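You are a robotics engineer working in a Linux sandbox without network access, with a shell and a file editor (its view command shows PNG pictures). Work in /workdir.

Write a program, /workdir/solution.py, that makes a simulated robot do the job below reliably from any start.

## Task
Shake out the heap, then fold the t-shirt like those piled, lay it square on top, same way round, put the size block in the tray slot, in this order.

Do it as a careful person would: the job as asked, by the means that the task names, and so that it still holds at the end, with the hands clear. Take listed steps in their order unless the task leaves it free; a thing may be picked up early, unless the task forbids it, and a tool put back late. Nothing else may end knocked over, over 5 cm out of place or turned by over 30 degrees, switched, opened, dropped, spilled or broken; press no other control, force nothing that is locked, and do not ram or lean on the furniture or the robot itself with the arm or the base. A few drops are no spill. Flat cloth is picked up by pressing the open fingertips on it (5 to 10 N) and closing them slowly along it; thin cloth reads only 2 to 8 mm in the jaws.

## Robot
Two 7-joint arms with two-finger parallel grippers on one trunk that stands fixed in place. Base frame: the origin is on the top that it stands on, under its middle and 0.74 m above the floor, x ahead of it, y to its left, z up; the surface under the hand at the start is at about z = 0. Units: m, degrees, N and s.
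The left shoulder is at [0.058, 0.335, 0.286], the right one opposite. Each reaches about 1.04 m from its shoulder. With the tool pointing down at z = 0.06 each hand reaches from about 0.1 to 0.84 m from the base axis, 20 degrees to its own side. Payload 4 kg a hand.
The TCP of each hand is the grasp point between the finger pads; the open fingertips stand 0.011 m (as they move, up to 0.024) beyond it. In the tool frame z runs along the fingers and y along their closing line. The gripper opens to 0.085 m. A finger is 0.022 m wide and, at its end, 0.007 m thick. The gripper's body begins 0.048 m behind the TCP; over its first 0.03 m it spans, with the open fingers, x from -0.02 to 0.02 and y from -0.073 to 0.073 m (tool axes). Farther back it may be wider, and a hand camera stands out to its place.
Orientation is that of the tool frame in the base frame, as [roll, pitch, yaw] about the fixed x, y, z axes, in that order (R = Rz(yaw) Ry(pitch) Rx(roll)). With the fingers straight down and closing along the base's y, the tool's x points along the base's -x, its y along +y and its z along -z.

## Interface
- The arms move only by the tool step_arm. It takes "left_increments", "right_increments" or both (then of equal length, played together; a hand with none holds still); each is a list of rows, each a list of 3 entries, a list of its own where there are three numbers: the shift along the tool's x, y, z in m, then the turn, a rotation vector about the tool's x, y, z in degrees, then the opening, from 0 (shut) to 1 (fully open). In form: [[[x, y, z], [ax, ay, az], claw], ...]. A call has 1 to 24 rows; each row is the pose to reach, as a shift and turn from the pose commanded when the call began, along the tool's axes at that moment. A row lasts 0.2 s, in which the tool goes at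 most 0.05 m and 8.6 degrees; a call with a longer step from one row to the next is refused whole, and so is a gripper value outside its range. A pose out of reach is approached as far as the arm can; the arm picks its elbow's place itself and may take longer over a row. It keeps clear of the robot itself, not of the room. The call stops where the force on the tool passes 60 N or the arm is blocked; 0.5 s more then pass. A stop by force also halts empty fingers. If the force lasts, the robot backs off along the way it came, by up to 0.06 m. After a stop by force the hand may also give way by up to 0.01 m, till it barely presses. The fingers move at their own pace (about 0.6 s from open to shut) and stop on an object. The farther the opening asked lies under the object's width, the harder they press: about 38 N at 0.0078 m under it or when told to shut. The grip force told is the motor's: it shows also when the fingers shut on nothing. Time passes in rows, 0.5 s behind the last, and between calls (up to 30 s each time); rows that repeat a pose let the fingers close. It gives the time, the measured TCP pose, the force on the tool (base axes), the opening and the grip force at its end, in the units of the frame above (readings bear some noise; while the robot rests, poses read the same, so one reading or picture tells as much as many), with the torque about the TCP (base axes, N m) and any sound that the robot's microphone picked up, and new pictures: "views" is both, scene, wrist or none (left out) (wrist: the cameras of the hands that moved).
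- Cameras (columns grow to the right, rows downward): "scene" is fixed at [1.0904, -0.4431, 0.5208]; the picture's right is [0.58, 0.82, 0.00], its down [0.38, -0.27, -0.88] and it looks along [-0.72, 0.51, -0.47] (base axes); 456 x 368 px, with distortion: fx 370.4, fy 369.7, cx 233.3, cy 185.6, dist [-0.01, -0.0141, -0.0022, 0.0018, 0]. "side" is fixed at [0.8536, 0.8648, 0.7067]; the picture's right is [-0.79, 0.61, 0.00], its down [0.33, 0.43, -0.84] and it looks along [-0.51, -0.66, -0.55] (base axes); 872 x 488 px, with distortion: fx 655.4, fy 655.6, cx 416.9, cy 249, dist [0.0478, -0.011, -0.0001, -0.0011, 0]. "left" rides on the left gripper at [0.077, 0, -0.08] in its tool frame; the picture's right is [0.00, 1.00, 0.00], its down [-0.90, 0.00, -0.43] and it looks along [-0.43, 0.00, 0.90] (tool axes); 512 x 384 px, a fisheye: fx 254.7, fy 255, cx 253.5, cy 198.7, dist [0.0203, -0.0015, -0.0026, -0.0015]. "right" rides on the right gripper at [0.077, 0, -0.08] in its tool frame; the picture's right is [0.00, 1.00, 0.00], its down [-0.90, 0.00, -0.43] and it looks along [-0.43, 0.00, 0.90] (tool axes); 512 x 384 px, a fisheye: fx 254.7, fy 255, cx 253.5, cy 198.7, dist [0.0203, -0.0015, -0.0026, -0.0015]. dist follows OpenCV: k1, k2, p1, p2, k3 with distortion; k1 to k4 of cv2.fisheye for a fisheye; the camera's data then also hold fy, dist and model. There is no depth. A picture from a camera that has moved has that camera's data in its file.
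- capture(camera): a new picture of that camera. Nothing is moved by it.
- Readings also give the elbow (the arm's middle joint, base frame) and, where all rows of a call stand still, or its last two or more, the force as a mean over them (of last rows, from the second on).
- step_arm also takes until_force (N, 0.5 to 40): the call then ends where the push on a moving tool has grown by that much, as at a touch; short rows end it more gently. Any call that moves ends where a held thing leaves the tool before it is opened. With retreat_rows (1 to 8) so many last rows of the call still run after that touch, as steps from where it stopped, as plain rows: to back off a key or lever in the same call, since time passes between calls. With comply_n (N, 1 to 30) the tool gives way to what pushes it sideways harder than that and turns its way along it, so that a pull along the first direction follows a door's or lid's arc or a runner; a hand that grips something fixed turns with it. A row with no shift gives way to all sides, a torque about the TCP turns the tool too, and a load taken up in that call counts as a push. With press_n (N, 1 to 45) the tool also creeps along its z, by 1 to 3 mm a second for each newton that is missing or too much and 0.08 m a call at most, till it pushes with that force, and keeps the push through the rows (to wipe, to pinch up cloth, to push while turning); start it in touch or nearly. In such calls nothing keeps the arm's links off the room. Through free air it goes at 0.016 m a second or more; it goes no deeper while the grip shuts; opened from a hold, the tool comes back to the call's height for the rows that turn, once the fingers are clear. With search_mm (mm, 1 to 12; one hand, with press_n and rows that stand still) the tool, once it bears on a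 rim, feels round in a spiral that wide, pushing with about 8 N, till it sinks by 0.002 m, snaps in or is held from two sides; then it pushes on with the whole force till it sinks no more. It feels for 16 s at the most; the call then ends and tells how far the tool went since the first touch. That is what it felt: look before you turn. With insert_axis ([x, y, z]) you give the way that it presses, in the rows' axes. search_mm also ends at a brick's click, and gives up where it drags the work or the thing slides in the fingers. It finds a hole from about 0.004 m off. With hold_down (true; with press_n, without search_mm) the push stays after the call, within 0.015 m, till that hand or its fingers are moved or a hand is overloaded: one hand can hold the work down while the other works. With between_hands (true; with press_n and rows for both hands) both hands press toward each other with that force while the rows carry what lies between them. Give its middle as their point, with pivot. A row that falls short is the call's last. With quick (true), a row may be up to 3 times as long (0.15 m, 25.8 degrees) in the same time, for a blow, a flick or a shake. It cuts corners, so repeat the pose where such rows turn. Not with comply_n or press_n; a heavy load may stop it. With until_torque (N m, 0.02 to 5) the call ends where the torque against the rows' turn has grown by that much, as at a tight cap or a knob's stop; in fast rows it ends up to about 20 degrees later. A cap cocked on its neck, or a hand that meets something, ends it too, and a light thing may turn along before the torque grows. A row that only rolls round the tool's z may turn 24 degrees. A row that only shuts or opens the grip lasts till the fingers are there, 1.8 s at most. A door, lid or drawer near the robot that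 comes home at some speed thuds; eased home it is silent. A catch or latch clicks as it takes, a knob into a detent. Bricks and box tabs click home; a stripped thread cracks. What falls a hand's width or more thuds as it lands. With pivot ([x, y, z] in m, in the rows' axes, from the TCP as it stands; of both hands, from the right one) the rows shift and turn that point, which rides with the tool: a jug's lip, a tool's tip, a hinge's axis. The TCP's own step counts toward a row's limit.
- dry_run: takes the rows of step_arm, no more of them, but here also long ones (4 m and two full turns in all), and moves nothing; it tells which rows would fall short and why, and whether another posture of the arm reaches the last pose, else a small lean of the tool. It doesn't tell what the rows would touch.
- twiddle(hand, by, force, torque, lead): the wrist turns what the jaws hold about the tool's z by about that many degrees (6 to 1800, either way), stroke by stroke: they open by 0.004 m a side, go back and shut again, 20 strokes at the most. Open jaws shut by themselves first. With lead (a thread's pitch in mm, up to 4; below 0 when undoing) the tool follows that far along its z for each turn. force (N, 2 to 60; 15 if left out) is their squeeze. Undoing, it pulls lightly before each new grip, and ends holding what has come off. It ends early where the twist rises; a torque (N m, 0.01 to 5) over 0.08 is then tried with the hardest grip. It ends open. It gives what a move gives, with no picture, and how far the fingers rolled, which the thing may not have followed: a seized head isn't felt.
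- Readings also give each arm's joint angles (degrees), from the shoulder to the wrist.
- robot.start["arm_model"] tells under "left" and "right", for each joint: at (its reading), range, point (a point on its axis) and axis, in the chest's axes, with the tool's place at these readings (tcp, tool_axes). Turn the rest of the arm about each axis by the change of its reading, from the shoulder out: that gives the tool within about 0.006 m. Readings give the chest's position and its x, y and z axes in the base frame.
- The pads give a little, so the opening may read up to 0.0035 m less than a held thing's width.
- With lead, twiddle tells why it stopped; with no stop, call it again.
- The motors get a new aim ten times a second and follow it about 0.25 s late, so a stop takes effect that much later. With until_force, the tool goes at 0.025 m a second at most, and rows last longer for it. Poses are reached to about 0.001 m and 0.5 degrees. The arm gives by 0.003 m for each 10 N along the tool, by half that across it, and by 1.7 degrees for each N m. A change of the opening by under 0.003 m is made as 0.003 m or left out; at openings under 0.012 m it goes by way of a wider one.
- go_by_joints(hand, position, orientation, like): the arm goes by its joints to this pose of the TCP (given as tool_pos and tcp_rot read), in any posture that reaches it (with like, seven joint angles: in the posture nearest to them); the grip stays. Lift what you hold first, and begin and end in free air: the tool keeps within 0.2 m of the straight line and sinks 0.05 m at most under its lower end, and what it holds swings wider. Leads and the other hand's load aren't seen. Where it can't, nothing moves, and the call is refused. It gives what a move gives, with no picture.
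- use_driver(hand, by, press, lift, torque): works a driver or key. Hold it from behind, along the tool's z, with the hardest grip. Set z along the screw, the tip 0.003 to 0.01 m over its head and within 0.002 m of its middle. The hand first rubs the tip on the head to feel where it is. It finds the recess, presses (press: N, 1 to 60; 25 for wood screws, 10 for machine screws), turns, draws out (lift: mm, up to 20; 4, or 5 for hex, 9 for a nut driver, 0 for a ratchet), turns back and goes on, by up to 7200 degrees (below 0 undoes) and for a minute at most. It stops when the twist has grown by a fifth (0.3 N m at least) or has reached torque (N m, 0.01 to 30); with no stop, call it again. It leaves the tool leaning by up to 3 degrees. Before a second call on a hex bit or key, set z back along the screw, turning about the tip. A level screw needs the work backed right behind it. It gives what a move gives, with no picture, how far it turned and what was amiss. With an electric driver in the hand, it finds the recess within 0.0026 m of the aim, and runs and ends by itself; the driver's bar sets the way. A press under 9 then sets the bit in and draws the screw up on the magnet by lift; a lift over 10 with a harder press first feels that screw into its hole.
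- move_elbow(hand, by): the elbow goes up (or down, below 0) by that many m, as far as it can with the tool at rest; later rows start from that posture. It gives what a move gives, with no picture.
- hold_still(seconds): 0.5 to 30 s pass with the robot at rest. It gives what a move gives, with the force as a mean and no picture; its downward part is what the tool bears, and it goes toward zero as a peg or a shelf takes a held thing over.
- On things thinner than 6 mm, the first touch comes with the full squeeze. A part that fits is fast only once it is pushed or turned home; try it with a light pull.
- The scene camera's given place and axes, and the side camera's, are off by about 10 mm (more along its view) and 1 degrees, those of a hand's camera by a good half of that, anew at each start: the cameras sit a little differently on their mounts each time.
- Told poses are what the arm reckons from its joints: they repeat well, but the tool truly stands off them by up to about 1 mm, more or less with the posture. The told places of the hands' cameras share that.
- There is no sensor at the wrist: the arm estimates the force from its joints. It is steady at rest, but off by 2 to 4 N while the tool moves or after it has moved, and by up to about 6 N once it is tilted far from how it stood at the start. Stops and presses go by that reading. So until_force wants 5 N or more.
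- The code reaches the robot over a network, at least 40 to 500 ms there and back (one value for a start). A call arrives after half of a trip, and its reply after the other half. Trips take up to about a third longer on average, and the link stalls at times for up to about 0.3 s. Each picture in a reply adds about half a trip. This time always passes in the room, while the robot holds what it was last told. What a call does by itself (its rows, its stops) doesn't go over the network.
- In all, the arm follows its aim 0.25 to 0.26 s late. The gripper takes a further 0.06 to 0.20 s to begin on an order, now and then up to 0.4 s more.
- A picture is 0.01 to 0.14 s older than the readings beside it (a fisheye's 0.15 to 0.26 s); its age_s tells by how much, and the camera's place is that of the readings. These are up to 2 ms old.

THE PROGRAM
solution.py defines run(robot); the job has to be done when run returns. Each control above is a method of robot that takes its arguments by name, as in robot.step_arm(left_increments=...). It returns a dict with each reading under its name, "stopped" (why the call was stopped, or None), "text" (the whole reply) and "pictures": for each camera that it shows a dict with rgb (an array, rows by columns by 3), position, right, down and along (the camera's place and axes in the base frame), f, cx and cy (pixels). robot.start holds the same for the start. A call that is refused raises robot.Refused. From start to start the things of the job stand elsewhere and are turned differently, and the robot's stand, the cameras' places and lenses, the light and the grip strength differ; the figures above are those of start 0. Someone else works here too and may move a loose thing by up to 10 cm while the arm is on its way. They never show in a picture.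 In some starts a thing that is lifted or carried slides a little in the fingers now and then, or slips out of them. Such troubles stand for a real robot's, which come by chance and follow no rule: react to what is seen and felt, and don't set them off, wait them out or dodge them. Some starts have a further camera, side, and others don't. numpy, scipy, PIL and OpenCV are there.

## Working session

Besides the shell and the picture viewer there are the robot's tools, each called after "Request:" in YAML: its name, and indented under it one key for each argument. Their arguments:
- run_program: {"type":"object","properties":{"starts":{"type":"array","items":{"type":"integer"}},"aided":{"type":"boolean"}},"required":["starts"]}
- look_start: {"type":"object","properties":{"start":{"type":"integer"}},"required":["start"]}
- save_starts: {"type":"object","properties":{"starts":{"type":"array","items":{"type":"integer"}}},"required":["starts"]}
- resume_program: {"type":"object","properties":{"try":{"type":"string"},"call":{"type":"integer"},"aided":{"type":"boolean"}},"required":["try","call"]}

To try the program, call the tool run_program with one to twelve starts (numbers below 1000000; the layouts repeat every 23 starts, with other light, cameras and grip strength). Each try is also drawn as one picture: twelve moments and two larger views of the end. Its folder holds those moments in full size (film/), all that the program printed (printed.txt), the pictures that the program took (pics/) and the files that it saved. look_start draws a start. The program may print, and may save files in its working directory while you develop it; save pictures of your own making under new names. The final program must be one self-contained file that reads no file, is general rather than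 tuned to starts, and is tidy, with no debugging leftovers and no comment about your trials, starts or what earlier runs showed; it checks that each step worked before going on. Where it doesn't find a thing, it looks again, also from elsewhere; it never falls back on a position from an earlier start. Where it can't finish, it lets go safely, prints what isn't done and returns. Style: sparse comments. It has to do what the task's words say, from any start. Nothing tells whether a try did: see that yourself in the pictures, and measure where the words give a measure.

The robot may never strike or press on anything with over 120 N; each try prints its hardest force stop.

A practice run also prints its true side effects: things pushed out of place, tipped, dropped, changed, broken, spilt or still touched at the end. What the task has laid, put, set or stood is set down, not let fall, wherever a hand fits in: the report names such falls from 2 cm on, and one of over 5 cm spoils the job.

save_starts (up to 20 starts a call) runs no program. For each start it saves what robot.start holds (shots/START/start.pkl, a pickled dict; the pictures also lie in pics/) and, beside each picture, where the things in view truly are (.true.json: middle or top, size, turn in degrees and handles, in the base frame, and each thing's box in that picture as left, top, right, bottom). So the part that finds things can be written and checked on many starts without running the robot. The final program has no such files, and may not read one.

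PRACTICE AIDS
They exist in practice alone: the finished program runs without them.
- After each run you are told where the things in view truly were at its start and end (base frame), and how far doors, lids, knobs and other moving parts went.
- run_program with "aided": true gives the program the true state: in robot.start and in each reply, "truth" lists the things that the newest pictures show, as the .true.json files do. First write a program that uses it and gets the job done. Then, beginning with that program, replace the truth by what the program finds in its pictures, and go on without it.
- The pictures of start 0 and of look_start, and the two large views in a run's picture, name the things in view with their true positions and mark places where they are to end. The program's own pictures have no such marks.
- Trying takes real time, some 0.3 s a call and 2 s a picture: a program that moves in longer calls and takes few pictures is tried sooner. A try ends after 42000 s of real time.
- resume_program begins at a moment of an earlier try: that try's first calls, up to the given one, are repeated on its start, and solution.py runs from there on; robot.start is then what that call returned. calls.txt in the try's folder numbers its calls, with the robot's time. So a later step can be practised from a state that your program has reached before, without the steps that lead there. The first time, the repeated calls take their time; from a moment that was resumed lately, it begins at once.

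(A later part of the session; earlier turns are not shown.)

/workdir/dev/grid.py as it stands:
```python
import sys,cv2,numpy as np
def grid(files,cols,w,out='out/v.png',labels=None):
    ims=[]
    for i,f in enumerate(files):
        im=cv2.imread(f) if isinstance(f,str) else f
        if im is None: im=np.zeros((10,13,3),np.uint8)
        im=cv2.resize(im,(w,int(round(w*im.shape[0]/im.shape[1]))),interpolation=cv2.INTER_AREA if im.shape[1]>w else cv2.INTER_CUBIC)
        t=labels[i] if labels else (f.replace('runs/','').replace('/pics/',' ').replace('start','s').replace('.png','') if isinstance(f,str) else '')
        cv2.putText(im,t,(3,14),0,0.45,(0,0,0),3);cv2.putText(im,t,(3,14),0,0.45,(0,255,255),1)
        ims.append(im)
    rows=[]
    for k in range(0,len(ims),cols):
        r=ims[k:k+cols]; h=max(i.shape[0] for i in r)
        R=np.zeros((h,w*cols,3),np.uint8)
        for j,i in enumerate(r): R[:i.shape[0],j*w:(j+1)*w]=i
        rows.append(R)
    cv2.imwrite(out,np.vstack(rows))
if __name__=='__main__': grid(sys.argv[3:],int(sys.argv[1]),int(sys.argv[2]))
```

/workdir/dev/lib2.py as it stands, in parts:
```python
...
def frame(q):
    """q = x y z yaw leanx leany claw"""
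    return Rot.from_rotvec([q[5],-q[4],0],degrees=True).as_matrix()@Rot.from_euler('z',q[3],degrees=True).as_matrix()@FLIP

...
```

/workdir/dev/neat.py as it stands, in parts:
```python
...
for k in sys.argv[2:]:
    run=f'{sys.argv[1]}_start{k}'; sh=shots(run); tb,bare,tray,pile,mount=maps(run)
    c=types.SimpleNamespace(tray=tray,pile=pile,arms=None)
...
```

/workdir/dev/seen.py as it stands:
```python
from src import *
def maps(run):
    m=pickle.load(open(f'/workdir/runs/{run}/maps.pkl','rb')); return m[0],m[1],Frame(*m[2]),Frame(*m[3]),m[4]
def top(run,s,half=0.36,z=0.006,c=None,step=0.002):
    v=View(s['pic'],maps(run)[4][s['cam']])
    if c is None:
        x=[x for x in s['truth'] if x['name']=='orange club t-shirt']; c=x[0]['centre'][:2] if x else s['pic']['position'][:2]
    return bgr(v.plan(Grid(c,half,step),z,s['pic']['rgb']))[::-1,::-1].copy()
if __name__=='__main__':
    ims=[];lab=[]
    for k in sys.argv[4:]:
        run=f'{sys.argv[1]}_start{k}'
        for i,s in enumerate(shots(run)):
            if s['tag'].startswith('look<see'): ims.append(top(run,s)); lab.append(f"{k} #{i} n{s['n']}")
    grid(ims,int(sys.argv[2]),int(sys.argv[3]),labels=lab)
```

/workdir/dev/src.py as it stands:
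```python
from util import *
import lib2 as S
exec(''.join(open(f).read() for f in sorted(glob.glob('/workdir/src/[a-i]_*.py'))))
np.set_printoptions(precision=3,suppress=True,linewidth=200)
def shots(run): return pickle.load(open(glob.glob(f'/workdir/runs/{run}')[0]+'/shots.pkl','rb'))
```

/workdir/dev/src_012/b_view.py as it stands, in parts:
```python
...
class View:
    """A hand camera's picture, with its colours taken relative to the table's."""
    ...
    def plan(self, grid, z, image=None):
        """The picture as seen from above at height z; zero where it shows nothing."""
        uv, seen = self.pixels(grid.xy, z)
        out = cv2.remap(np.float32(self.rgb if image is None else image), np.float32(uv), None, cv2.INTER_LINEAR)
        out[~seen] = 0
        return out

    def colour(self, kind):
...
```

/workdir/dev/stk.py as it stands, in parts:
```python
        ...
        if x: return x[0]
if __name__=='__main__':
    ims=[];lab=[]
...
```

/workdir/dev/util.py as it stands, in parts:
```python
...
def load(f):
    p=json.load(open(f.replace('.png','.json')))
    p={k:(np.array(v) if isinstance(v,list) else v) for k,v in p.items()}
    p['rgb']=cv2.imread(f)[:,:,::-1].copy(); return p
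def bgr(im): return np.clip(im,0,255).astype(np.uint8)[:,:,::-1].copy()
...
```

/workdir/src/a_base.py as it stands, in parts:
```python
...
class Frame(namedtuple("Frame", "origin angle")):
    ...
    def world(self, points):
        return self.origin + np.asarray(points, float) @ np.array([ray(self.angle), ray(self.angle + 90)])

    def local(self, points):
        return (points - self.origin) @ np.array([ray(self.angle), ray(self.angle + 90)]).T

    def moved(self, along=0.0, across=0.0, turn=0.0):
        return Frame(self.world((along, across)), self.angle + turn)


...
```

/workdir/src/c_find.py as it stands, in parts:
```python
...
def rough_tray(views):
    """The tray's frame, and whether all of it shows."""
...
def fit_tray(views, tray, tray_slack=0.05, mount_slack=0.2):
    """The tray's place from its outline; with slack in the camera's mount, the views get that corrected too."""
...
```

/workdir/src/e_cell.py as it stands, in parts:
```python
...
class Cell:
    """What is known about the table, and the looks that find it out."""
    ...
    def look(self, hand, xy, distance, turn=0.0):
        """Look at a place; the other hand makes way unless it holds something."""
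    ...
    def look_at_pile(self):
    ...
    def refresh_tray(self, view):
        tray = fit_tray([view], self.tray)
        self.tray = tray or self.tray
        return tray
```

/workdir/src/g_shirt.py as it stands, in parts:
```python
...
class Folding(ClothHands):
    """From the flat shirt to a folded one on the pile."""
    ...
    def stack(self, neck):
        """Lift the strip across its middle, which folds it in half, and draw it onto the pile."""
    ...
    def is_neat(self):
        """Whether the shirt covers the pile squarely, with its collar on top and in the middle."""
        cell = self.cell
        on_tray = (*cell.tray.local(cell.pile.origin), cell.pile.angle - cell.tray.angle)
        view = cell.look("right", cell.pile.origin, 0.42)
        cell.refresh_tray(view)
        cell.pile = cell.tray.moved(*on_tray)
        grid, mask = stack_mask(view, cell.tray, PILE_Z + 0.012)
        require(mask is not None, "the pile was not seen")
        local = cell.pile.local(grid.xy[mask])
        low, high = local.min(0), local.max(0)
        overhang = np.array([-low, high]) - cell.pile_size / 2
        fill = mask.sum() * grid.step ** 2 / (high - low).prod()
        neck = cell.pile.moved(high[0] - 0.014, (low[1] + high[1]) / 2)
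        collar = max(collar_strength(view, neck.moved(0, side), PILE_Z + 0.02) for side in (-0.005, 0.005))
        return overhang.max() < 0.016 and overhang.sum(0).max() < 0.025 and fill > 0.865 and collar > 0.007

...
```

```bash
cd /workdir && cp solution.py dev/solution_013.py && ls runs/013_start47 runs/013_start47/pics | head -120 | tr '\n' ' '; echo; cat runs/013_start47/calls.txt | tr '\n' ';' | cut -c1-4000; echo; cat runs/013_start49/calls.txt | tr '\n' ';'; cat runs/013_start47/pics/0*_right.json | head -30; cat dev/util.py
```

```text
runs/013_start47: calls.txt film film.png pics printed.txt solution.py  runs/013_start47/pics: 000_left.json 000_left.png 000_right.json 000_right.png 000_scene.json 000_scene.png 000_side.json 000_side.png 006_left.json 006_left.png 007_right.json 007_right.png 009_left.json 009_left.png 010_right.json 010_right.png 013_right.json 013_right.png 015_right.json 015_right.png 018_right.json 018_right.png 020_left.json 020_left.png 023_right.json 023_right.png 025_left.json 025_left.png 028_left.json 028_left.png 035_right.json 035_right.png 044_left.json 044_left.png 058_left.json 058_left.png 061_left.json 061_left.png 066_left.json 066_left.png 074_right.json 074_right.png 083_left.json 083_left.png 094_left.json 094_left.png 102_right.json 102_right.png 111_left.json 111_left.png 121_left.json 121_left.png 129_right.json 129_right.png 137_left.json 137_left.png 147_left.json 147_left.png 149_left.json 149_left.png 160_left.json 160_left.png 162_left.json 162_left.png 173_right.json 173_right.png 175_left.json 175_left.png 185_right.json 185_right.png 187_right.json 187_right.png 189_right.json 189_right.png 195_right.json 195_right.png 201_right.json 201_right.png 
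1 8.2 s go_by_joints;2 15.8 s go_by_joints;3 17.1 s step_arm;4 17.3 s capture;5 17.6 s capture;6 19.7 s step_arm;7 19.9 s capture;8 20.2 s capture;9 22.7 s step_arm;10 22.9 s capture;11 25.1 s step_arm;12 25.4 s capture;13 28.6 s step_arm;14 28.9 s capture;15 32.5 s step_arm;16 32.7 s capture;17 37.1 s step_arm;18 37.3 s capture;19 40.5 s step_arm;20 40.7 s capture;21 43.2 s step_arm;22 43.4 s capture;23 45.6 s step_arm;24 49.3 s step_arm;25 53.1 s step_arm;26 57.6 s step_arm;27 57.8 s capture;28 60.1 s step_arm;29 61.2 s step_arm;30 64.9 s step_arm;31 67.8 s step_arm;32 70.7 s step_arm;33 75.2 s step_arm;34 75.4 s capture;35 77.6 s step_arm;36 78.5 s step_arm;37 86.8 s step_arm;38 88.2 s step_arm;39 90.4 s step_arm;40 93.5 s step_arm;41 96.4 s step_arm;42 98.7 s step_arm;43 103.0 s step_arm;44 103.2 s capture;45 105.5 s step_arm;46 105.7 s capture;47 107.9 s step_arm;48 110.2 s step_arm;49 113.1 s step_arm;50 113.3 s capture;51 115.6 s step_arm;52 116.5 s step_arm;53 120.7 s step_arm;54 122.6 s step_arm;55 127.1 s step_arm;56 127.3 s capture;57 130.4 s step_arm;58 132.3 s step_arm;59 140.4 s step_arm;60 142.6 s step_arm;61 145.3 s step_arm;62 149.1 s step_arm;63 149.3 s capture;64 151.8 s step_arm;65 152.8 s step_arm;66 156.2 s step_arm;67 158.4 s step_arm;68 163.4 s step_arm;69 167.2 s step_arm;70 170.3 s step_arm;71 173.9 s step_arm;72 174.1 s capture;73 176.6 s step_arm;74 177.5 s step_arm;75 185.6 s step_arm;76 188.2 s step_arm;77 192.8 s step_arm;78 192.9 s capture;79 194.8 s step_arm;80 195.8 s step_arm;81 199.9 s step_arm;82 203.4 s step_arm;83 206.4 s step_arm;84 210.9 s step_arm;85 211.1 s capture;86 213.3 s step_arm;87 214.4 s step_arm;88 218.3 s step_arm;89 220.4 s step_arm;90 225.4 s step_arm;91 229.3 s step_arm;92 232.3 s step_arm;93 236.0 s step_arm;94 236.2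 s capture;95 238.9 s step_arm;96 239.8 s step_arm;97 247.7 s step_arm;98 250.2 s step_arm;99 254.7 s step_arm;100 254.9 s capture;101 256.6 s step_arm;102 257.7 s step_arm;103 261.6 s step_arm;104 264.6 s step_arm;105 267.6 s step_arm;106 272.2 s step_arm;107 272.4 s capture;108 274.6 s step_arm;109 276.3 s step_arm;110 280.2 s step_arm;111 282.3 s step_arm;112 286.8 s step_arm;113 290.1 s step_arm;114 292.4 s step_arm;115 296.1 s step_arm;116 296.3 s capture;117 299.8 s step_arm;118 300.0 s capture;119 304.5 s step_arm;120 306.2 s step_arm;121 314.7 s step_arm;122 317.7 s step_arm;123 322.2 s step_arm;124 325.7 s step_arm;125 328.2 s step_arm;126 332.0 s step_arm;127 332.2 s capture;128 334.8 s step_arm;129 335.0 s capture;130 339.2 s step_arm;131 340.2 s step_arm;132 344.3 s step_arm;133 347.0 s step_arm;134 350.0 s step_arm;135 355.3 s step_arm;136 357.4 s step_arm;137 359.8 s step_arm;138 360.0 s capture;139 362.8 s step_arm;140 363.0 s capture;141 367.3 s step_arm;142 369.0 s step_arm;143 377.5 s step_arm;144 380.4 s step_arm;145 383.0 s step_arm;146 386.1 s step_arm;147 389.0 s step_arm;148 392.5 s step_arm;149 392.7 s capture;150 395.0 s step_arm;151 395.2 s capture;152 397.2 s step_arm;153 397.4 s capture;154 398.7 s step_arm;155 400.6 s step_arm;156 402.1 s step_arm;157 406.0 s step_arm;158 406.2 s capture;159 407.9 s step_arm;160 409.7 s step_arm;161 411.4 s step_arm;162 412.9 s step_arm;163 414.9 s step_arm;164 415.1 s capture;165 417.5 s step_arm;

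1 8.9 s go_by_joints;2 16.4 s go_by_joints;3 17.4 s step_arm;4 17.4 s capture;5 17.6 s capture;6 19.6 s step_arm;7 19.7 s capture;8 19.9 s capture;9 22.2 s step_arm;10 22.3 s capture;11 24.4 s step_arm;12 24.4 s capture;13 27.6 s step_arm;14 27.7 s capture;15 31.3 s step_arm;16 31.4 s capture;17 35.6 s step_arm;18 35.7 s capture;19 38.5 s step_arm;20 38.6 s capture;21 41.0 s step_arm;22 41.1 s capture;23 43.1 s step_arm;24 47.5 s step_arm;25 51.3 s step_arm;26 55.3 s step_arm;27 55.4 s capture;28 58.0 s step_arm;29 58.9 s step_arm;30 62.6 s step_arm;31 65.6 s step_arm;32 68.6 s step_arm;33 73.0 s step_arm;34 73.1 s capture;35 75.2 s step_arm;36 76.1 s step_arm;37 79.9 s step_arm;38 82.4 s step_arm;39 87.5 s step_arm;40 91.3 s step_arm;41 94.2 s step_arm;42 97.4 s step_arm;43 97.5 s capture;44 100.0 s step_arm;45 100.1 s capture;46 104.0 s step_arm;47 105.7 s step_arm;48 113.5 s step_arm;49 116.0 s step_arm;50 119.8 s step_arm;51 123.1 s step_arm;52 125.5 s step_arm;53 128.8 s step_arm;54 128.9 s capture;55 131.3 s step_arm;56 131.4 s capture;57 135.4 s step_arm;58 136.9 s step_arm;59 140.5 s step_arm;60 142.4 s step_arm;61 145.4 s step_arm;62 150.6 s step_arm;63 152.8 s step_arm;64 155.7 s step_arm;65 155.8 s capture;66 158.2 s step_arm;67 158.3 s capture;68 162.6 s step_arm;69 164.2 s step_arm;70 173.0 s step_arm;71 175.4 s step_arm;72 178.2 s step_arm;73 182.0 s step_arm;74 184.5 s step_arm;75 188.7 s step_arm;76 188.8 s capture;77 191.5 s step_arm;78 191.6 s capture;79 193.5 s step_arm;80 193.6 s capture;81 194.8 s step_arm;82 196.6 s step_arm;83 198.0 s step_arm;84 202.0 s step_arm;85 202.1 s capture;86 203.6 s step_arm;87 205.1 s step_arm;88 206.3 s step_arm;89 208.4 s step_arm;90 210.3 s step_arm;91 210.4 s capture;92 213.3 s step_arm;{"position": [0.2951, 0.0511,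 0.3576], "right": [0.0014, 1.0, 0.0014], "down": [0.903, -0.0018, 0.4297], "along": [0.4297, 0.0007, -0.903], "f": 254.7, "cx": 253.5, "cy": 198.7, "fy": 255.0, "dist": [0.0203, -0.0015, -0.0026, -0.0015], "model": "fisheye", "age_s": 0.208}{"position": [0.5765, -0.2495, 0.5034], "right": [-0.002, -1.0, 0.0043], "down": [-0.8997, 0.0037, 0.4367], "along": [-0.4367, -0.0031, -0.8996], "f": 254.7, "cx": 253.5, "cy": 198.7, "fy": 255.0, "dist": [0.0203, -0.0015, -0.0026, -0.0015], "model": "fisheye", "age_s": 0.209}{"position": [0.3843, -0.1962, 0.5029], "right": [0.707, -0.7073, -0.0004], "down": [-0.6391, -0.6392, 0.4277], "along": [-0.3028, -0.3021, -0.904], "f": 254.7, "cx": 253.5, "cy": 198.7, "fy": 255.0, "dist": [0.0203, -0.0015, -0.0026, -0.0015], "model": "fisheye", "age_s": 0.201}{"position": [0.605, -0.1212, 0.4608], "right": [0.3545, -0.935, -0.0035], "down": [-0.844, -0.3216, 0.4293], "along": [-0.4025, -0.1493, -0.9032], "f": 254.7, "cx": 253.5, "cy": 198.7, "fy": 255.0, "dist": [0.0203, -0.0015, -0.0026, -0.0015], "model": "fisheye", "age_s": 0.202}{"position": [0.5687, -0.1875, 0.3601], "right": [-0.9024, -0.431, 0.0029], "down": [-0.3882, 0.8156, 0.4291], "along": [-0.1874, 0.386, -0.9033], "f": 254.7, "cx": 253.5, "cy": 198.7, "fy": 255.0, "dist": [0.0203, -0.0015, -0.0026, -0.0015], "model": "fisheye", "age_s": 0.211}{"position": [0.5369, -0.1011, 0.3595], "right": [0.963, 0.2694, 0.0005], "down": [0.2432, -0.8702, 0.4283], "along": [0.1159, -0.4123, -0.9036], "f": 254.7, "cx": 253.5, "cy": 198.7, "fy": 255.0, "dist": [0.0203, -0.0015, -0.0026, -0.0015], "model": "fisheye", "age_s": 0.206}{"position": [0.5966, -0.1321, 0.4207], "right": [0.3474, -0.9377, -0.0071], "down": [-0.8451, -0.3163, 0.4309], "along": [-0.4063, -0.1437, -0.9023], "f": 254.7, "cx":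 253.5, "cy": 198.7, "fy": 255.0, "dist": [0.0203, -0.0015, -0.0026, -0.0015], "model": "fisheye", "age_s": 0.201}{"position": [0.4345, 0.2257, 0.4495], "right": [0.8291, -0.559, -0.0005], "down": [-0.5114, -0.7587, 0.4037], "along": [-0.2261, -0.3345, -0.9149], "f": 254.7, "cx": 253.5, "cy": 198.7, "fy": 255.0, "dist": [0.0203, -0.0015, -0.0026, -0.0015], "model": "fisheye", "age_s": 0.203}{"position": [0.4312, 0.2236, 0.452], "right": [0.8325, -0.5541, -0.0057], "down": [-0.5055, -0.7636, 0.4018], "along": [-0.227, -0.3317, -0.9157], "f": 254.7, "cx": 253.5, "cy": 198.7, "fy": 255.0, "dist": [0.0203, -0.0015, -0.0026, -0.0015], "model": "fisheye", "age_s": 0.21}import sys,json,pickle,glob,numpy as np,cv2
sys.path[:0]=['/workdir','/workdir/dev']
from grid import grid
def load(f):
    p=json.load(open(f.replace('.png','.json')))
    p={k:(np.array(v) if isinstance(v,list) else v) for k,v in p.items()}
    p['rgb']=cv2.imread(f)[:,:,::-1].copy(); return p
def bgr(im): return np.clip(im,0,255).astype(np.uint8)[:,:,::-1].copy()
def outline(im,m,col=(255,0,0)):
    cs,_=cv2.findContours(m.astype(np.uint8),cv2.RETR_LIST,cv2.CHAIN_APPROX_NONE); cv2.drawContours(im,cs,-1,col,1); return im
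```

View /workdir/runs/013_start47/film.png

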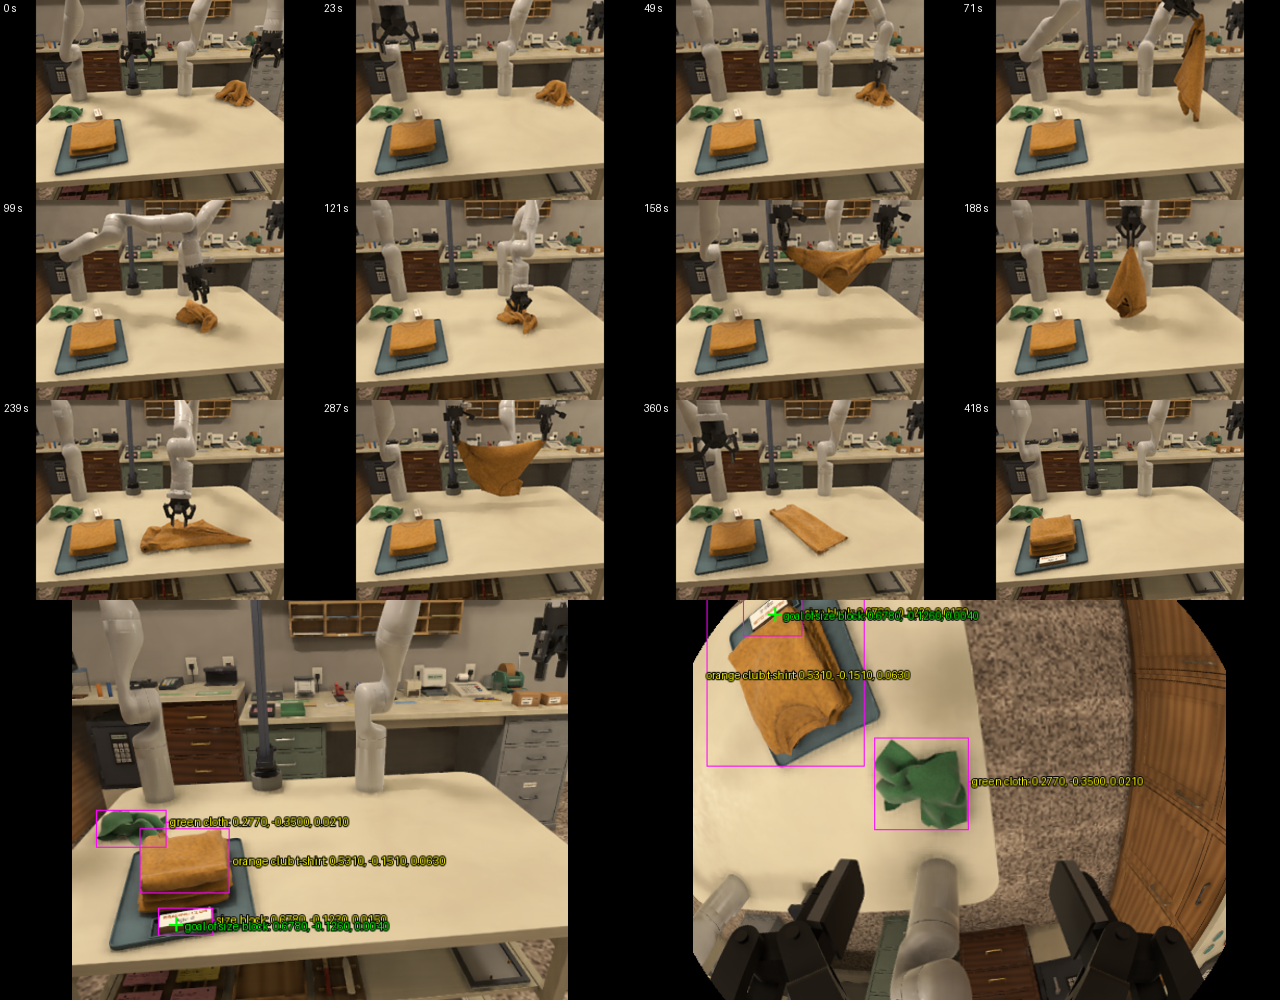

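```bash
cd /workdir && cat > dev/un.py <<'E'
"""Replays the pictures of an unaided run."""
from src import *
import types,os
def pics(run,cam=None):
    return [f for f in sorted(glob.glob(f'/workdir/runs/{run}/pics/*.png')) if not os.path.basename(f).startswith('000') and (cam is None or f.endswith(cam+'.png'))]
def replay(run):
    R=pics(run,'right'); L=pics(run,'left')
    views=[View(load(f)) for f in R[2:5]]
    tray=fit_tray(views,rough_tray(views[:1])[0],mount_slack=1); mount=views[0].mount
    num=lambda f:int(os.path.basename(f)[:3])
    before=[f for f in R if num(f)<num(L[-1])][-1]; after=[f for f in R if num(f)>num(L[-1])]
    c=types.SimpleNamespace(tray=tray,arms=None)
    c.look=lambda *a:View(load(before),mount); Cell.look_at_pile(c)
    c.look=lambda *a:View(load(after[0]),mount); c.refresh_tray=lambda v:Cell.refresh_tray(c,v)
    return c,mount,after
def aligned(v,frame,half=(0.19,0.14),z=0.058,step=0.0008):
    a=np.arange(-half[0],half[0],step); b=np.arange(-half[1],half[1],step)
    class G: xy=frame.world(np.stack(np.meshgrid(a,b,indexing='ij'),-1))
    im=bgr(v.plan(G,z,v.picture['rgb'])).copy()
    im=np.clip(im*(220/np.percentile(im[...,2],90)),0,255).astype(np.uint8)
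    return im,lambda p:(int((p[1]+half[1])/step),int((p[0]+half[0])/step))
if __name__=='__main__':
    ims=[];lab=[]
    for k in sys.argv[2:]:
        run=f'{sys.argv[1]}_start{k}'; c,mount,after=replay(run)
        def tr(f,e,a):
            if f.f_code.co_name!='is_neat': return None
            if e=='return': L=f.f_locals; print(k,a,'overhang',np.round(L['overhang']*1000).ravel(),'size',np.round((L['high']-L['low'])*1000),'pile',np.round(c.pile_size*1000),'fill',round(L['fill'],3),'collar',round(L['collar'],4))
            return tr
        F=Folding(c); sys.settrace(tr); F.is_neat(); sys.settrace(None)
        im,px=aligned(c.look(),c.pile.moved(0.005),half=(0.15,0.13))
        cv2.rectangle(im,px((-0.1145,-0.0945)),px((0.1145,0.0945)),(255,255,255),1); cv2.line(im,px((0.06,0)),px((0.15,0)),(255,255,255),1)
        ims.append(im); lab.append(k)
    grid(ims,6,320,labels=lab)
E
python dev/un.py 013 49 50 56 57 60 64 52 54 62 66 67 47
```

```text
49 True overhang [-1. -2.  3.  5.] size [223. 182.] pile [221. 178.] fill 0.92 collar 0.0263
50 True overhang [-3.  1. 10.  8.] size [228. 187.] pile [220. 178.] fill 0.924 collar 0.0259
56 True overhang [-3.  5.  8.  3.] size [226. 186.] pile [221. 178.] fill 0.913 collar 0.0207
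57 True overhang [3. 1. 6. 4.] size [229. 183.] pile [221. 178.] fill 0.917 collar 0.0129
60 True overhang [ 2. -1.  6.  5.] size [228. 181.] pile [220. 178.] fill 0.914 collar 0.0231
64 True overhang [ 3. -3.  6.  7.] size [229. 181.] pile [220. 178.] fill 0.92 collar 0.0266
52 True overhang [ 4. -4.  3. -2.] size [226. 173.] pile [219. 179.] fill 0.931 collar 0.0219
54 True overhang [4. 0. 3. 4.] size [228. 184.] pile [221. 180.] fill 0.901 collar 0.0189
62 True overhang [ 4.  7. 11. 12.] size [233. 199.] pile [218. 180.] fill 0.896 collar 0.0193
66 True overhang [-1. -3.  7. -2.] size [228. 174.] pile [222. 179.] fill 0.937 collar 0.0188
67 True overhang [-0.  0.  7.  2.] size [226. 179.] pile [219. 177.] fill 0.912 collar 0.0255
47 True overhang [ 1. -4.  7.  2.] size [229. 177.] pile [222. 178.] fill 0.893 collar 0.0282
```

View /workdir/out/v.png

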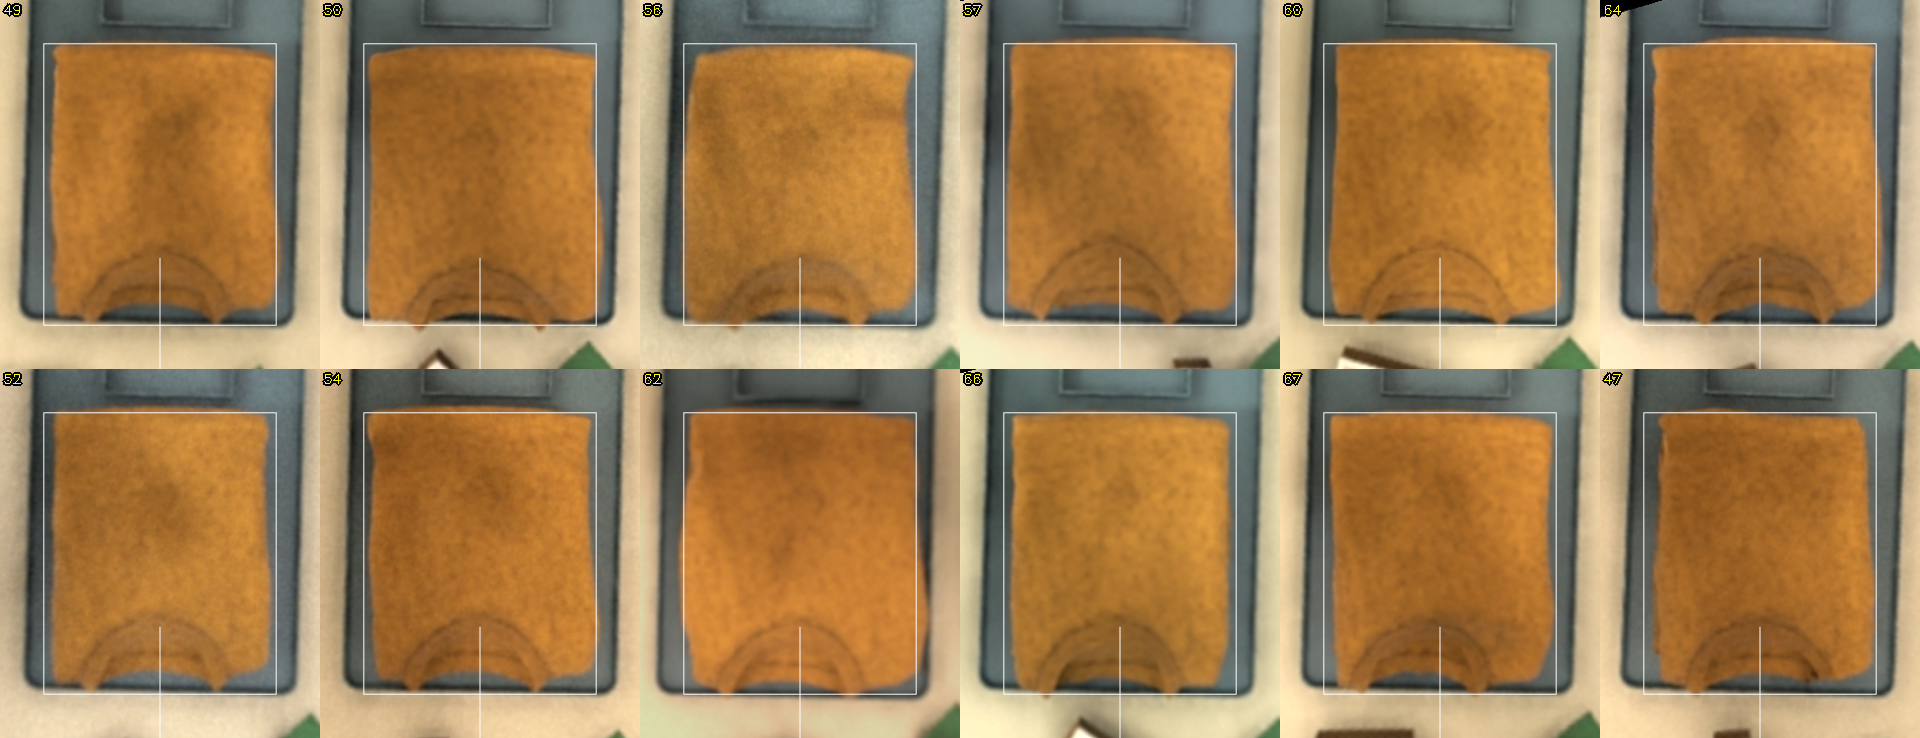

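```bash
cd /workdir && cat > dev/ends.py <<'E'
from un import *
ims=[];lab=[]
for k in sys.argv[2:]:
    run=f'{sys.argv[1]}_start{k}'; c,mount,after=replay(run)
    f=sorted(glob.glob(f'/workdir/runs/{run}/film/*.png'))[-1]; im=cv2.imread(f)
    p=load(f'/workdir/runs/{run}/pics/000_scene.png'); s=im.shape[1]/p['rgb'].shape[1]
    v=np.r_[c.pile.origin,0.045]-p['position']; u=np.array([v@p['right'],v@p['down']])/(v@p['along'])*p['f']+(p['cx'],p['cy']); u*=s
    r=0.19/(v@p['along'])*p['f']*s; z=480/(2*r)
    ims.append(cv2.warpAffine(im,np.array([[z,0,240-z*u[0]],[0,z,160-z*u[1]]]),(480,320),flags=cv2.INTER_CUBIC)); lab.append(k)
grid(ims,4,480,labels=lab)
E
python dev/ends.py 013 49 50 56 57 60 64 52 54 62 66 67 47
```

```text
(no output)
```

View /workdir/out/v.png

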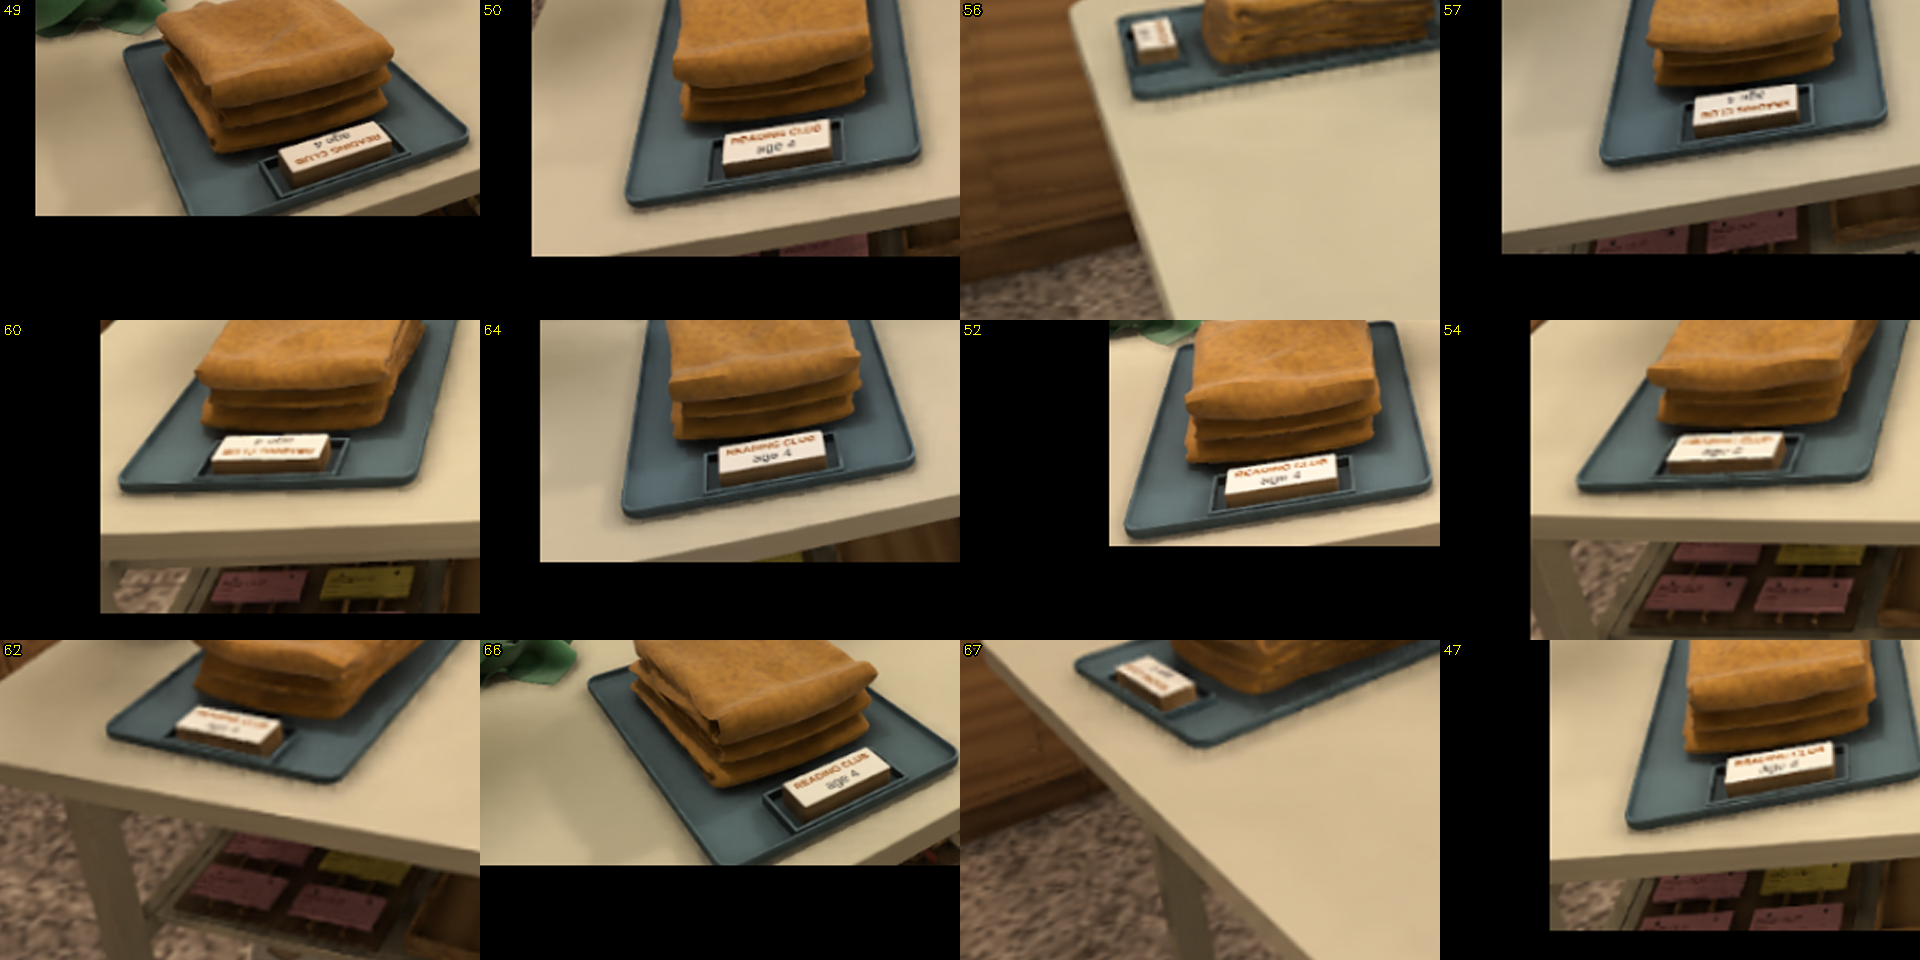

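```bash
cd /workdir && cat > dev/hm.py <<'E'
from un import *
def heights(views,frame,zs,half=(0.14,0.12),step=0.001,win=9):
    a=np.arange(-half[0],half[0],step); b=np.arange(-half[1],half[1],step)
    class G: xy=frame.world(np.stack(np.meshgrid(a,b,indexing='ij'),-1))
    L=[np.log(cv2.GaussianBlur(v.picture['rgb'].astype(np.float32).sum(-1),(0,0),0.6)+5) for v in views]
    C=[v.colour('cloth') for v in views]
    S=[]
    g=lambda x,s:cv2.GaussianBlur(x,(0,0),s)
    for z in zs:
        P=[];M=[]
        for v,l,c in zip(views,L,C):
            m=np.float32(cv2.erode(np.uint8(v.plan(G,z,c)>0.9),np.ones((5,5)))); p=v.plan(G,z,l)
            h=(g(p*m,1.2)/(g(m,1.2)+1e-4)-g(p*m,4)/(g(m,4)+1e-4))*m
            P.append(h/np.sqrt(g(h*h,win)+1e-7)); M.append(m)
        s=sum(g(P[i]*P[j],win) for i in range(len(P)) for j in range(i)); S.append(s)
    S=np.array(S); H=np.array(zs)[S.argmax(0)]
    return ndimage.median_filter(H,9),S.max(0),views[0].plan(G,np.median(zs),C[0])>0.5
def show(H,m,lo,hi):
    im=cv2.applyColorMap(np.uint8(np.clip((H-lo)/(hi-lo),0,1)*255),cv2.COLORMAP_TURBO); im[~m]=0; return im
if __name__=='__main__':
    ims=[];lab=[]
    for k in sys.argv[2:]:
        run=f'{sys.argv[1]}_start{k}'; c,mount,after=replay(run); Folding(c).is_neat()
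        if len(ims)<1:
            H,q,m=heights([View(load(f),mount) for f in pics(run,'right')[2:6]],c.pile,np.arange(0.02,0.065,0.001))
            mm=ndimage.binary_erosion(m,iterations=12); print('pile',np.percentile(H[mm],[5,25,50,75,95])-0.025,np.median(q[mm]))
            ims.append(show(H-0.025,m,0,0.05)); lab.append('pile')
        H,q,m=heights([View(load(f),mount) for f in after],c.pile,np.arange(0.048,0.1,0.001))
        mm=ndimage.binary_erosion(m,iterations=12); print(k,np.percentile(H[mm],[5,25,50,75,95])-0.046,np.median(q[mm]))
        ims.append(show(H-0.046,m,0,0.05)); lab.append(k)
    grid(ims,7,270,labels=lab)
E
python dev/hm.py 013 49 50 56 57 60 64 52 54 62 66 67 47
```

```text
pile [0.014 0.018 0.019 0.021 0.024] 4.466105
49 [0.025 0.03  0.032 0.038 0.045] 1.9184873
50 [0.025 0.031 0.034 0.036 0.038] 2.4591374
56 [0.017 0.031 0.036 0.038 0.042] 1.4970076
57 [0.022 0.028 0.031 0.034 0.036] 2.1551795
60 [0.023 0.026 0.028 0.031 0.033] 2.5048304
64 [0.025 0.031 0.035 0.039 0.043] 2.051805
52 [0.014 0.031 0.036 0.04  0.045] 1.5706818
54 [0.022 0.025 0.028 0.034 0.038] 1.5977718
62 [0.021 0.028 0.031 0.034 0.041] 2.1576853
66 [0.027 0.032 0.035 0.038 0.043] 2.2043245
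67 [0.014 0.027 0.031 0.038 0.044] 2.1011539
47 [0.014 0.032 0.037 0.041 0.045] 1.8792572
```

View /workdir/out/v.png

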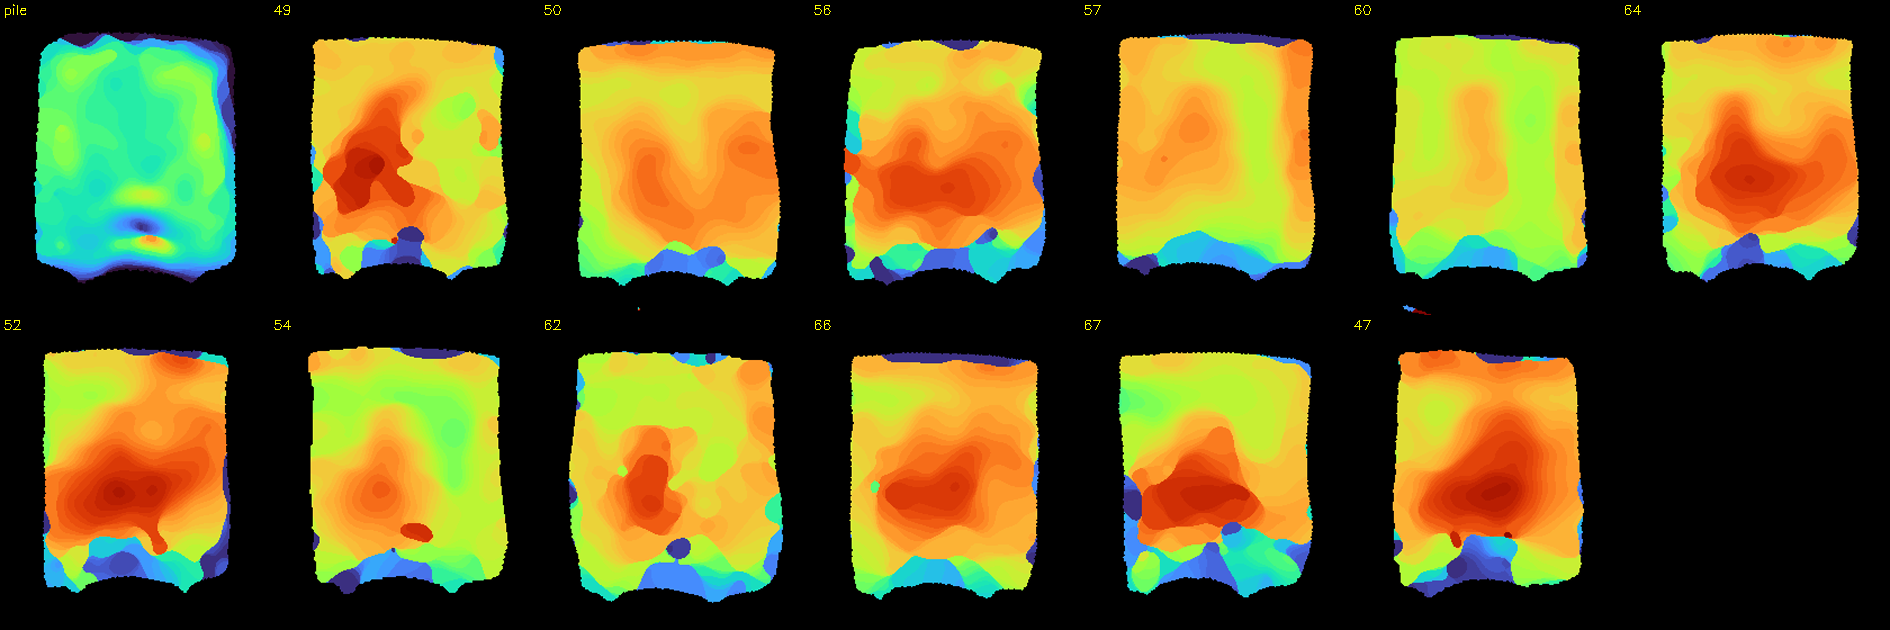

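```bash
cd /workdir && cat > dev/hang.py <<'E'
from seen import *
ims=[];lab=[]
for k in sys.argv[2:]:
    run=f'{sys.argv[1]}_start{k}'; pile=maps(run)[3]
    for s in shots(run):
        if s['tag'].startswith('w:carry<stack'):
            p=s['pic']; mid=s['pair'][:,:3].mean(0); mid[2]=max(mid[2]-0.11,0.08)
            v=mid-p['position']; u=np.array([v@p['right'],v@p['down']])/(v@p['along'])*p['f']+(p['cx'],p['cy'])
            r=0.2/(v@p['along'])*p['f']; z=160/r
            ims.append(cv2.warpAffine(bgr(p['rgb']),np.array([[z,0,160-z*u[0]],[0,z,160-z*u[1]]]),(320,320),flags=cv2.INTER_CUBIC)); lab.append(f"{k} n{s['n']}")
            x=[x for x in s['truth'] if x['name']=='orange club t-shirt']
            if x:
                x=x[0]; f=lambda P:np.round(np.c_[pile.local(np.array(P)[:,:2]),np.array(P)[:,2]]*1000).astype(int).tolist()
                print(k,s['n'],'hands',f(s['pair'][:,:3]),'own',f(x['own_corners']),'neck',f([x['neck']]),'top',x['top_z'])
grid(ims,6,320,labels=lab)
E
python dev/hang.py 012 17 22 9 13 12 7 2 15
```

```text
17 72 hands [[132, -366, 271], [63, -261, 270]] own [[74, -294, 79], [84, -329, 82], [81, -318, 139], [141, -351, 153]] neck [[117, -314, 81]] top 0.298
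17 74 hands [[145, -65, 275], [146, 61, 274]] own [[134, 27, 83], [124, -11, 85], [126, 3, 142], [158, -56, 154]] neck [[154, -16, 83]] top 0.301
17 76 hands [[-86, -62, 72], [-83, 65, 70]] own [[85, 37, 61], [77, -18, 58], [30, 4, 51], [40, -52, 64]] neck [[105, -14, 47]] top 0.098
22 72 hands [[59, -391, 270], [5, -279, 269]] own [[0, -337, 99], [15, -360, 95], [21, -347, 133], [73, -376, 163]] neck [[40, -329, 87]] top 0.299
22 74 hands [[144, -64, 276], [143, 63, 276]] own [[132, 17, 100], [129, -17, 99], [136, -6, 138], [170, -54, 168]] neck [[169, 2, 93]] top 0.304
22 76 hands [[-85, -62, 73], [-84, 65, 72]] own [[63, 18, 54], [59, -23, 59], [32, -14, 65], [28, -53, 76]] neck [[96, 2, 47]] top 0.1
9 94 hands [[48, -428, 272], [-43, -394, 267]] own [[-18, -426, 85], [33, -431, 81], [-9, -436, 136], [65, -416, 157]] neck [[26, -372, 81]] top 0.296
9 96 hands [[145, -49, 274], [142, 51, 276]] own [[131, 32, 89], [138, -22, 83], [118, 11, 139], [166, -47, 153]] neck [[186, 7, 85]] top 0.299
9 98 hands [[-85, -49, 70], [-86, 49, 72]] own [[77, 45, 53], [73, -37, 53], [26, 13, 58], [35, -54, 74]] neck [[102, -7, 47]] top 0.094
13 70 hands [[58, -378, 270], [21, -306, 269]] own [[-7, -348, 86], [21, -351, 82], [3, -339, 148], [81, -375, 151]] neck [[37, -343, 83]] top 0.297
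13 72 hands [[146, -45, 275], [147, 44, 274]] own [[107, 16, 90], [132, 1, 86], [120, 19, 153], [166, -51, 154]] neck [[145, 0, 88]] top 0.301
13 74 hands [[-86, -44, 73], [-85, 48, 71]] own [[64, 18, 51], [78, 0, 54], [9, 25, 58], [36, -51, 67]] neck [[95, -6, 47]] top 0.099
12 72 hands [[61, -536, 272], [13, -443, 268]] own [[7, -500, 94], [8, -528, 95], [23, -514, 135], [88, -529, 154]] neck [[55, -484, 78]] top 0.297
12 74 hands [[145, -53, 275], [145, 54, 276]] own [[116, 13, 100], [104, -14, 99], [122, -9, 141], [171, -51, 154]] neck [[158, 5, 83]] top 0.303
12 76 hands [[-83, -50, 71], [-84, 53, 69]] own [[62, 9, 56], [58, -8, 53], [35, -13, 66], [41, -57, 68]] neck [[106, -4, 51]] top 0.099
7 72 hands [[28, -497, 271], [-17, -407, 269]] own [[-29, -399, 78], [12, -479, 74], [-13, -447, 130], [37, -480, 155]] neck [[36, -445, 82]] top 0.294
7 74 hands [[145, -51, 275], [144, 50, 277]] own [[142, 72, 86], [140, -4, 85], [128, 18, 140], [155, -33, 160]] neck [[164, 1, 89]] top 0.301
7 76 hands [[-86, -50, 72], [-86, 50, 72]] own [[83, 69, 50], [80, -16, 54], [31, 11, 58], [23, -41, 72]] neck [[95, -13, 47]] top 0.098
2 72 hands [[135, -357, 192], [78, -284, 189]] own [[72, -293, 16], [123, -342, 14], [75, -298, 53], [134, -328, 37]] neck [[155, -281, 2]] top 0.216
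2 74 hands [[133, -46, 264], [151, 45, 277]] own [[144, 51, 104], [131, -15, 86], [145, 46, 129], [150, -21, 124]] neck [[156, 30, 72]] top 0.3
2 76 hands [[-79, -50, 65], [-85, 44, 76]] own [[47, 54, 49], [71, -27, 55], [46, 44, 53], [60, -25, 66]] neck [[114, 21, 47]] top 0.097
15 72 hands [[89, -427, 269], [-21, -392, 268]] own [[-2, -405, 78], [86, -429, 76], [19, -424, 130], [94, -409, 169]] neck [[39, -386, 76]] top 0.292
15 74 hands [[144, -57, 276], [143, 57, 278]] own [[133, 45, 87], [139, -57, 82], [123, 14, 137], [161, -53, 171]] neck [[163, 7, 83]] top 0.3
15 76 hands [[-85, -57, 71], [-85, 58, 71]] own [[84, 45, 56], [77, -60, 53], [28, 16, 51], [16, -56, 66]] neck [[101, -1, 47]] top 0.094
```

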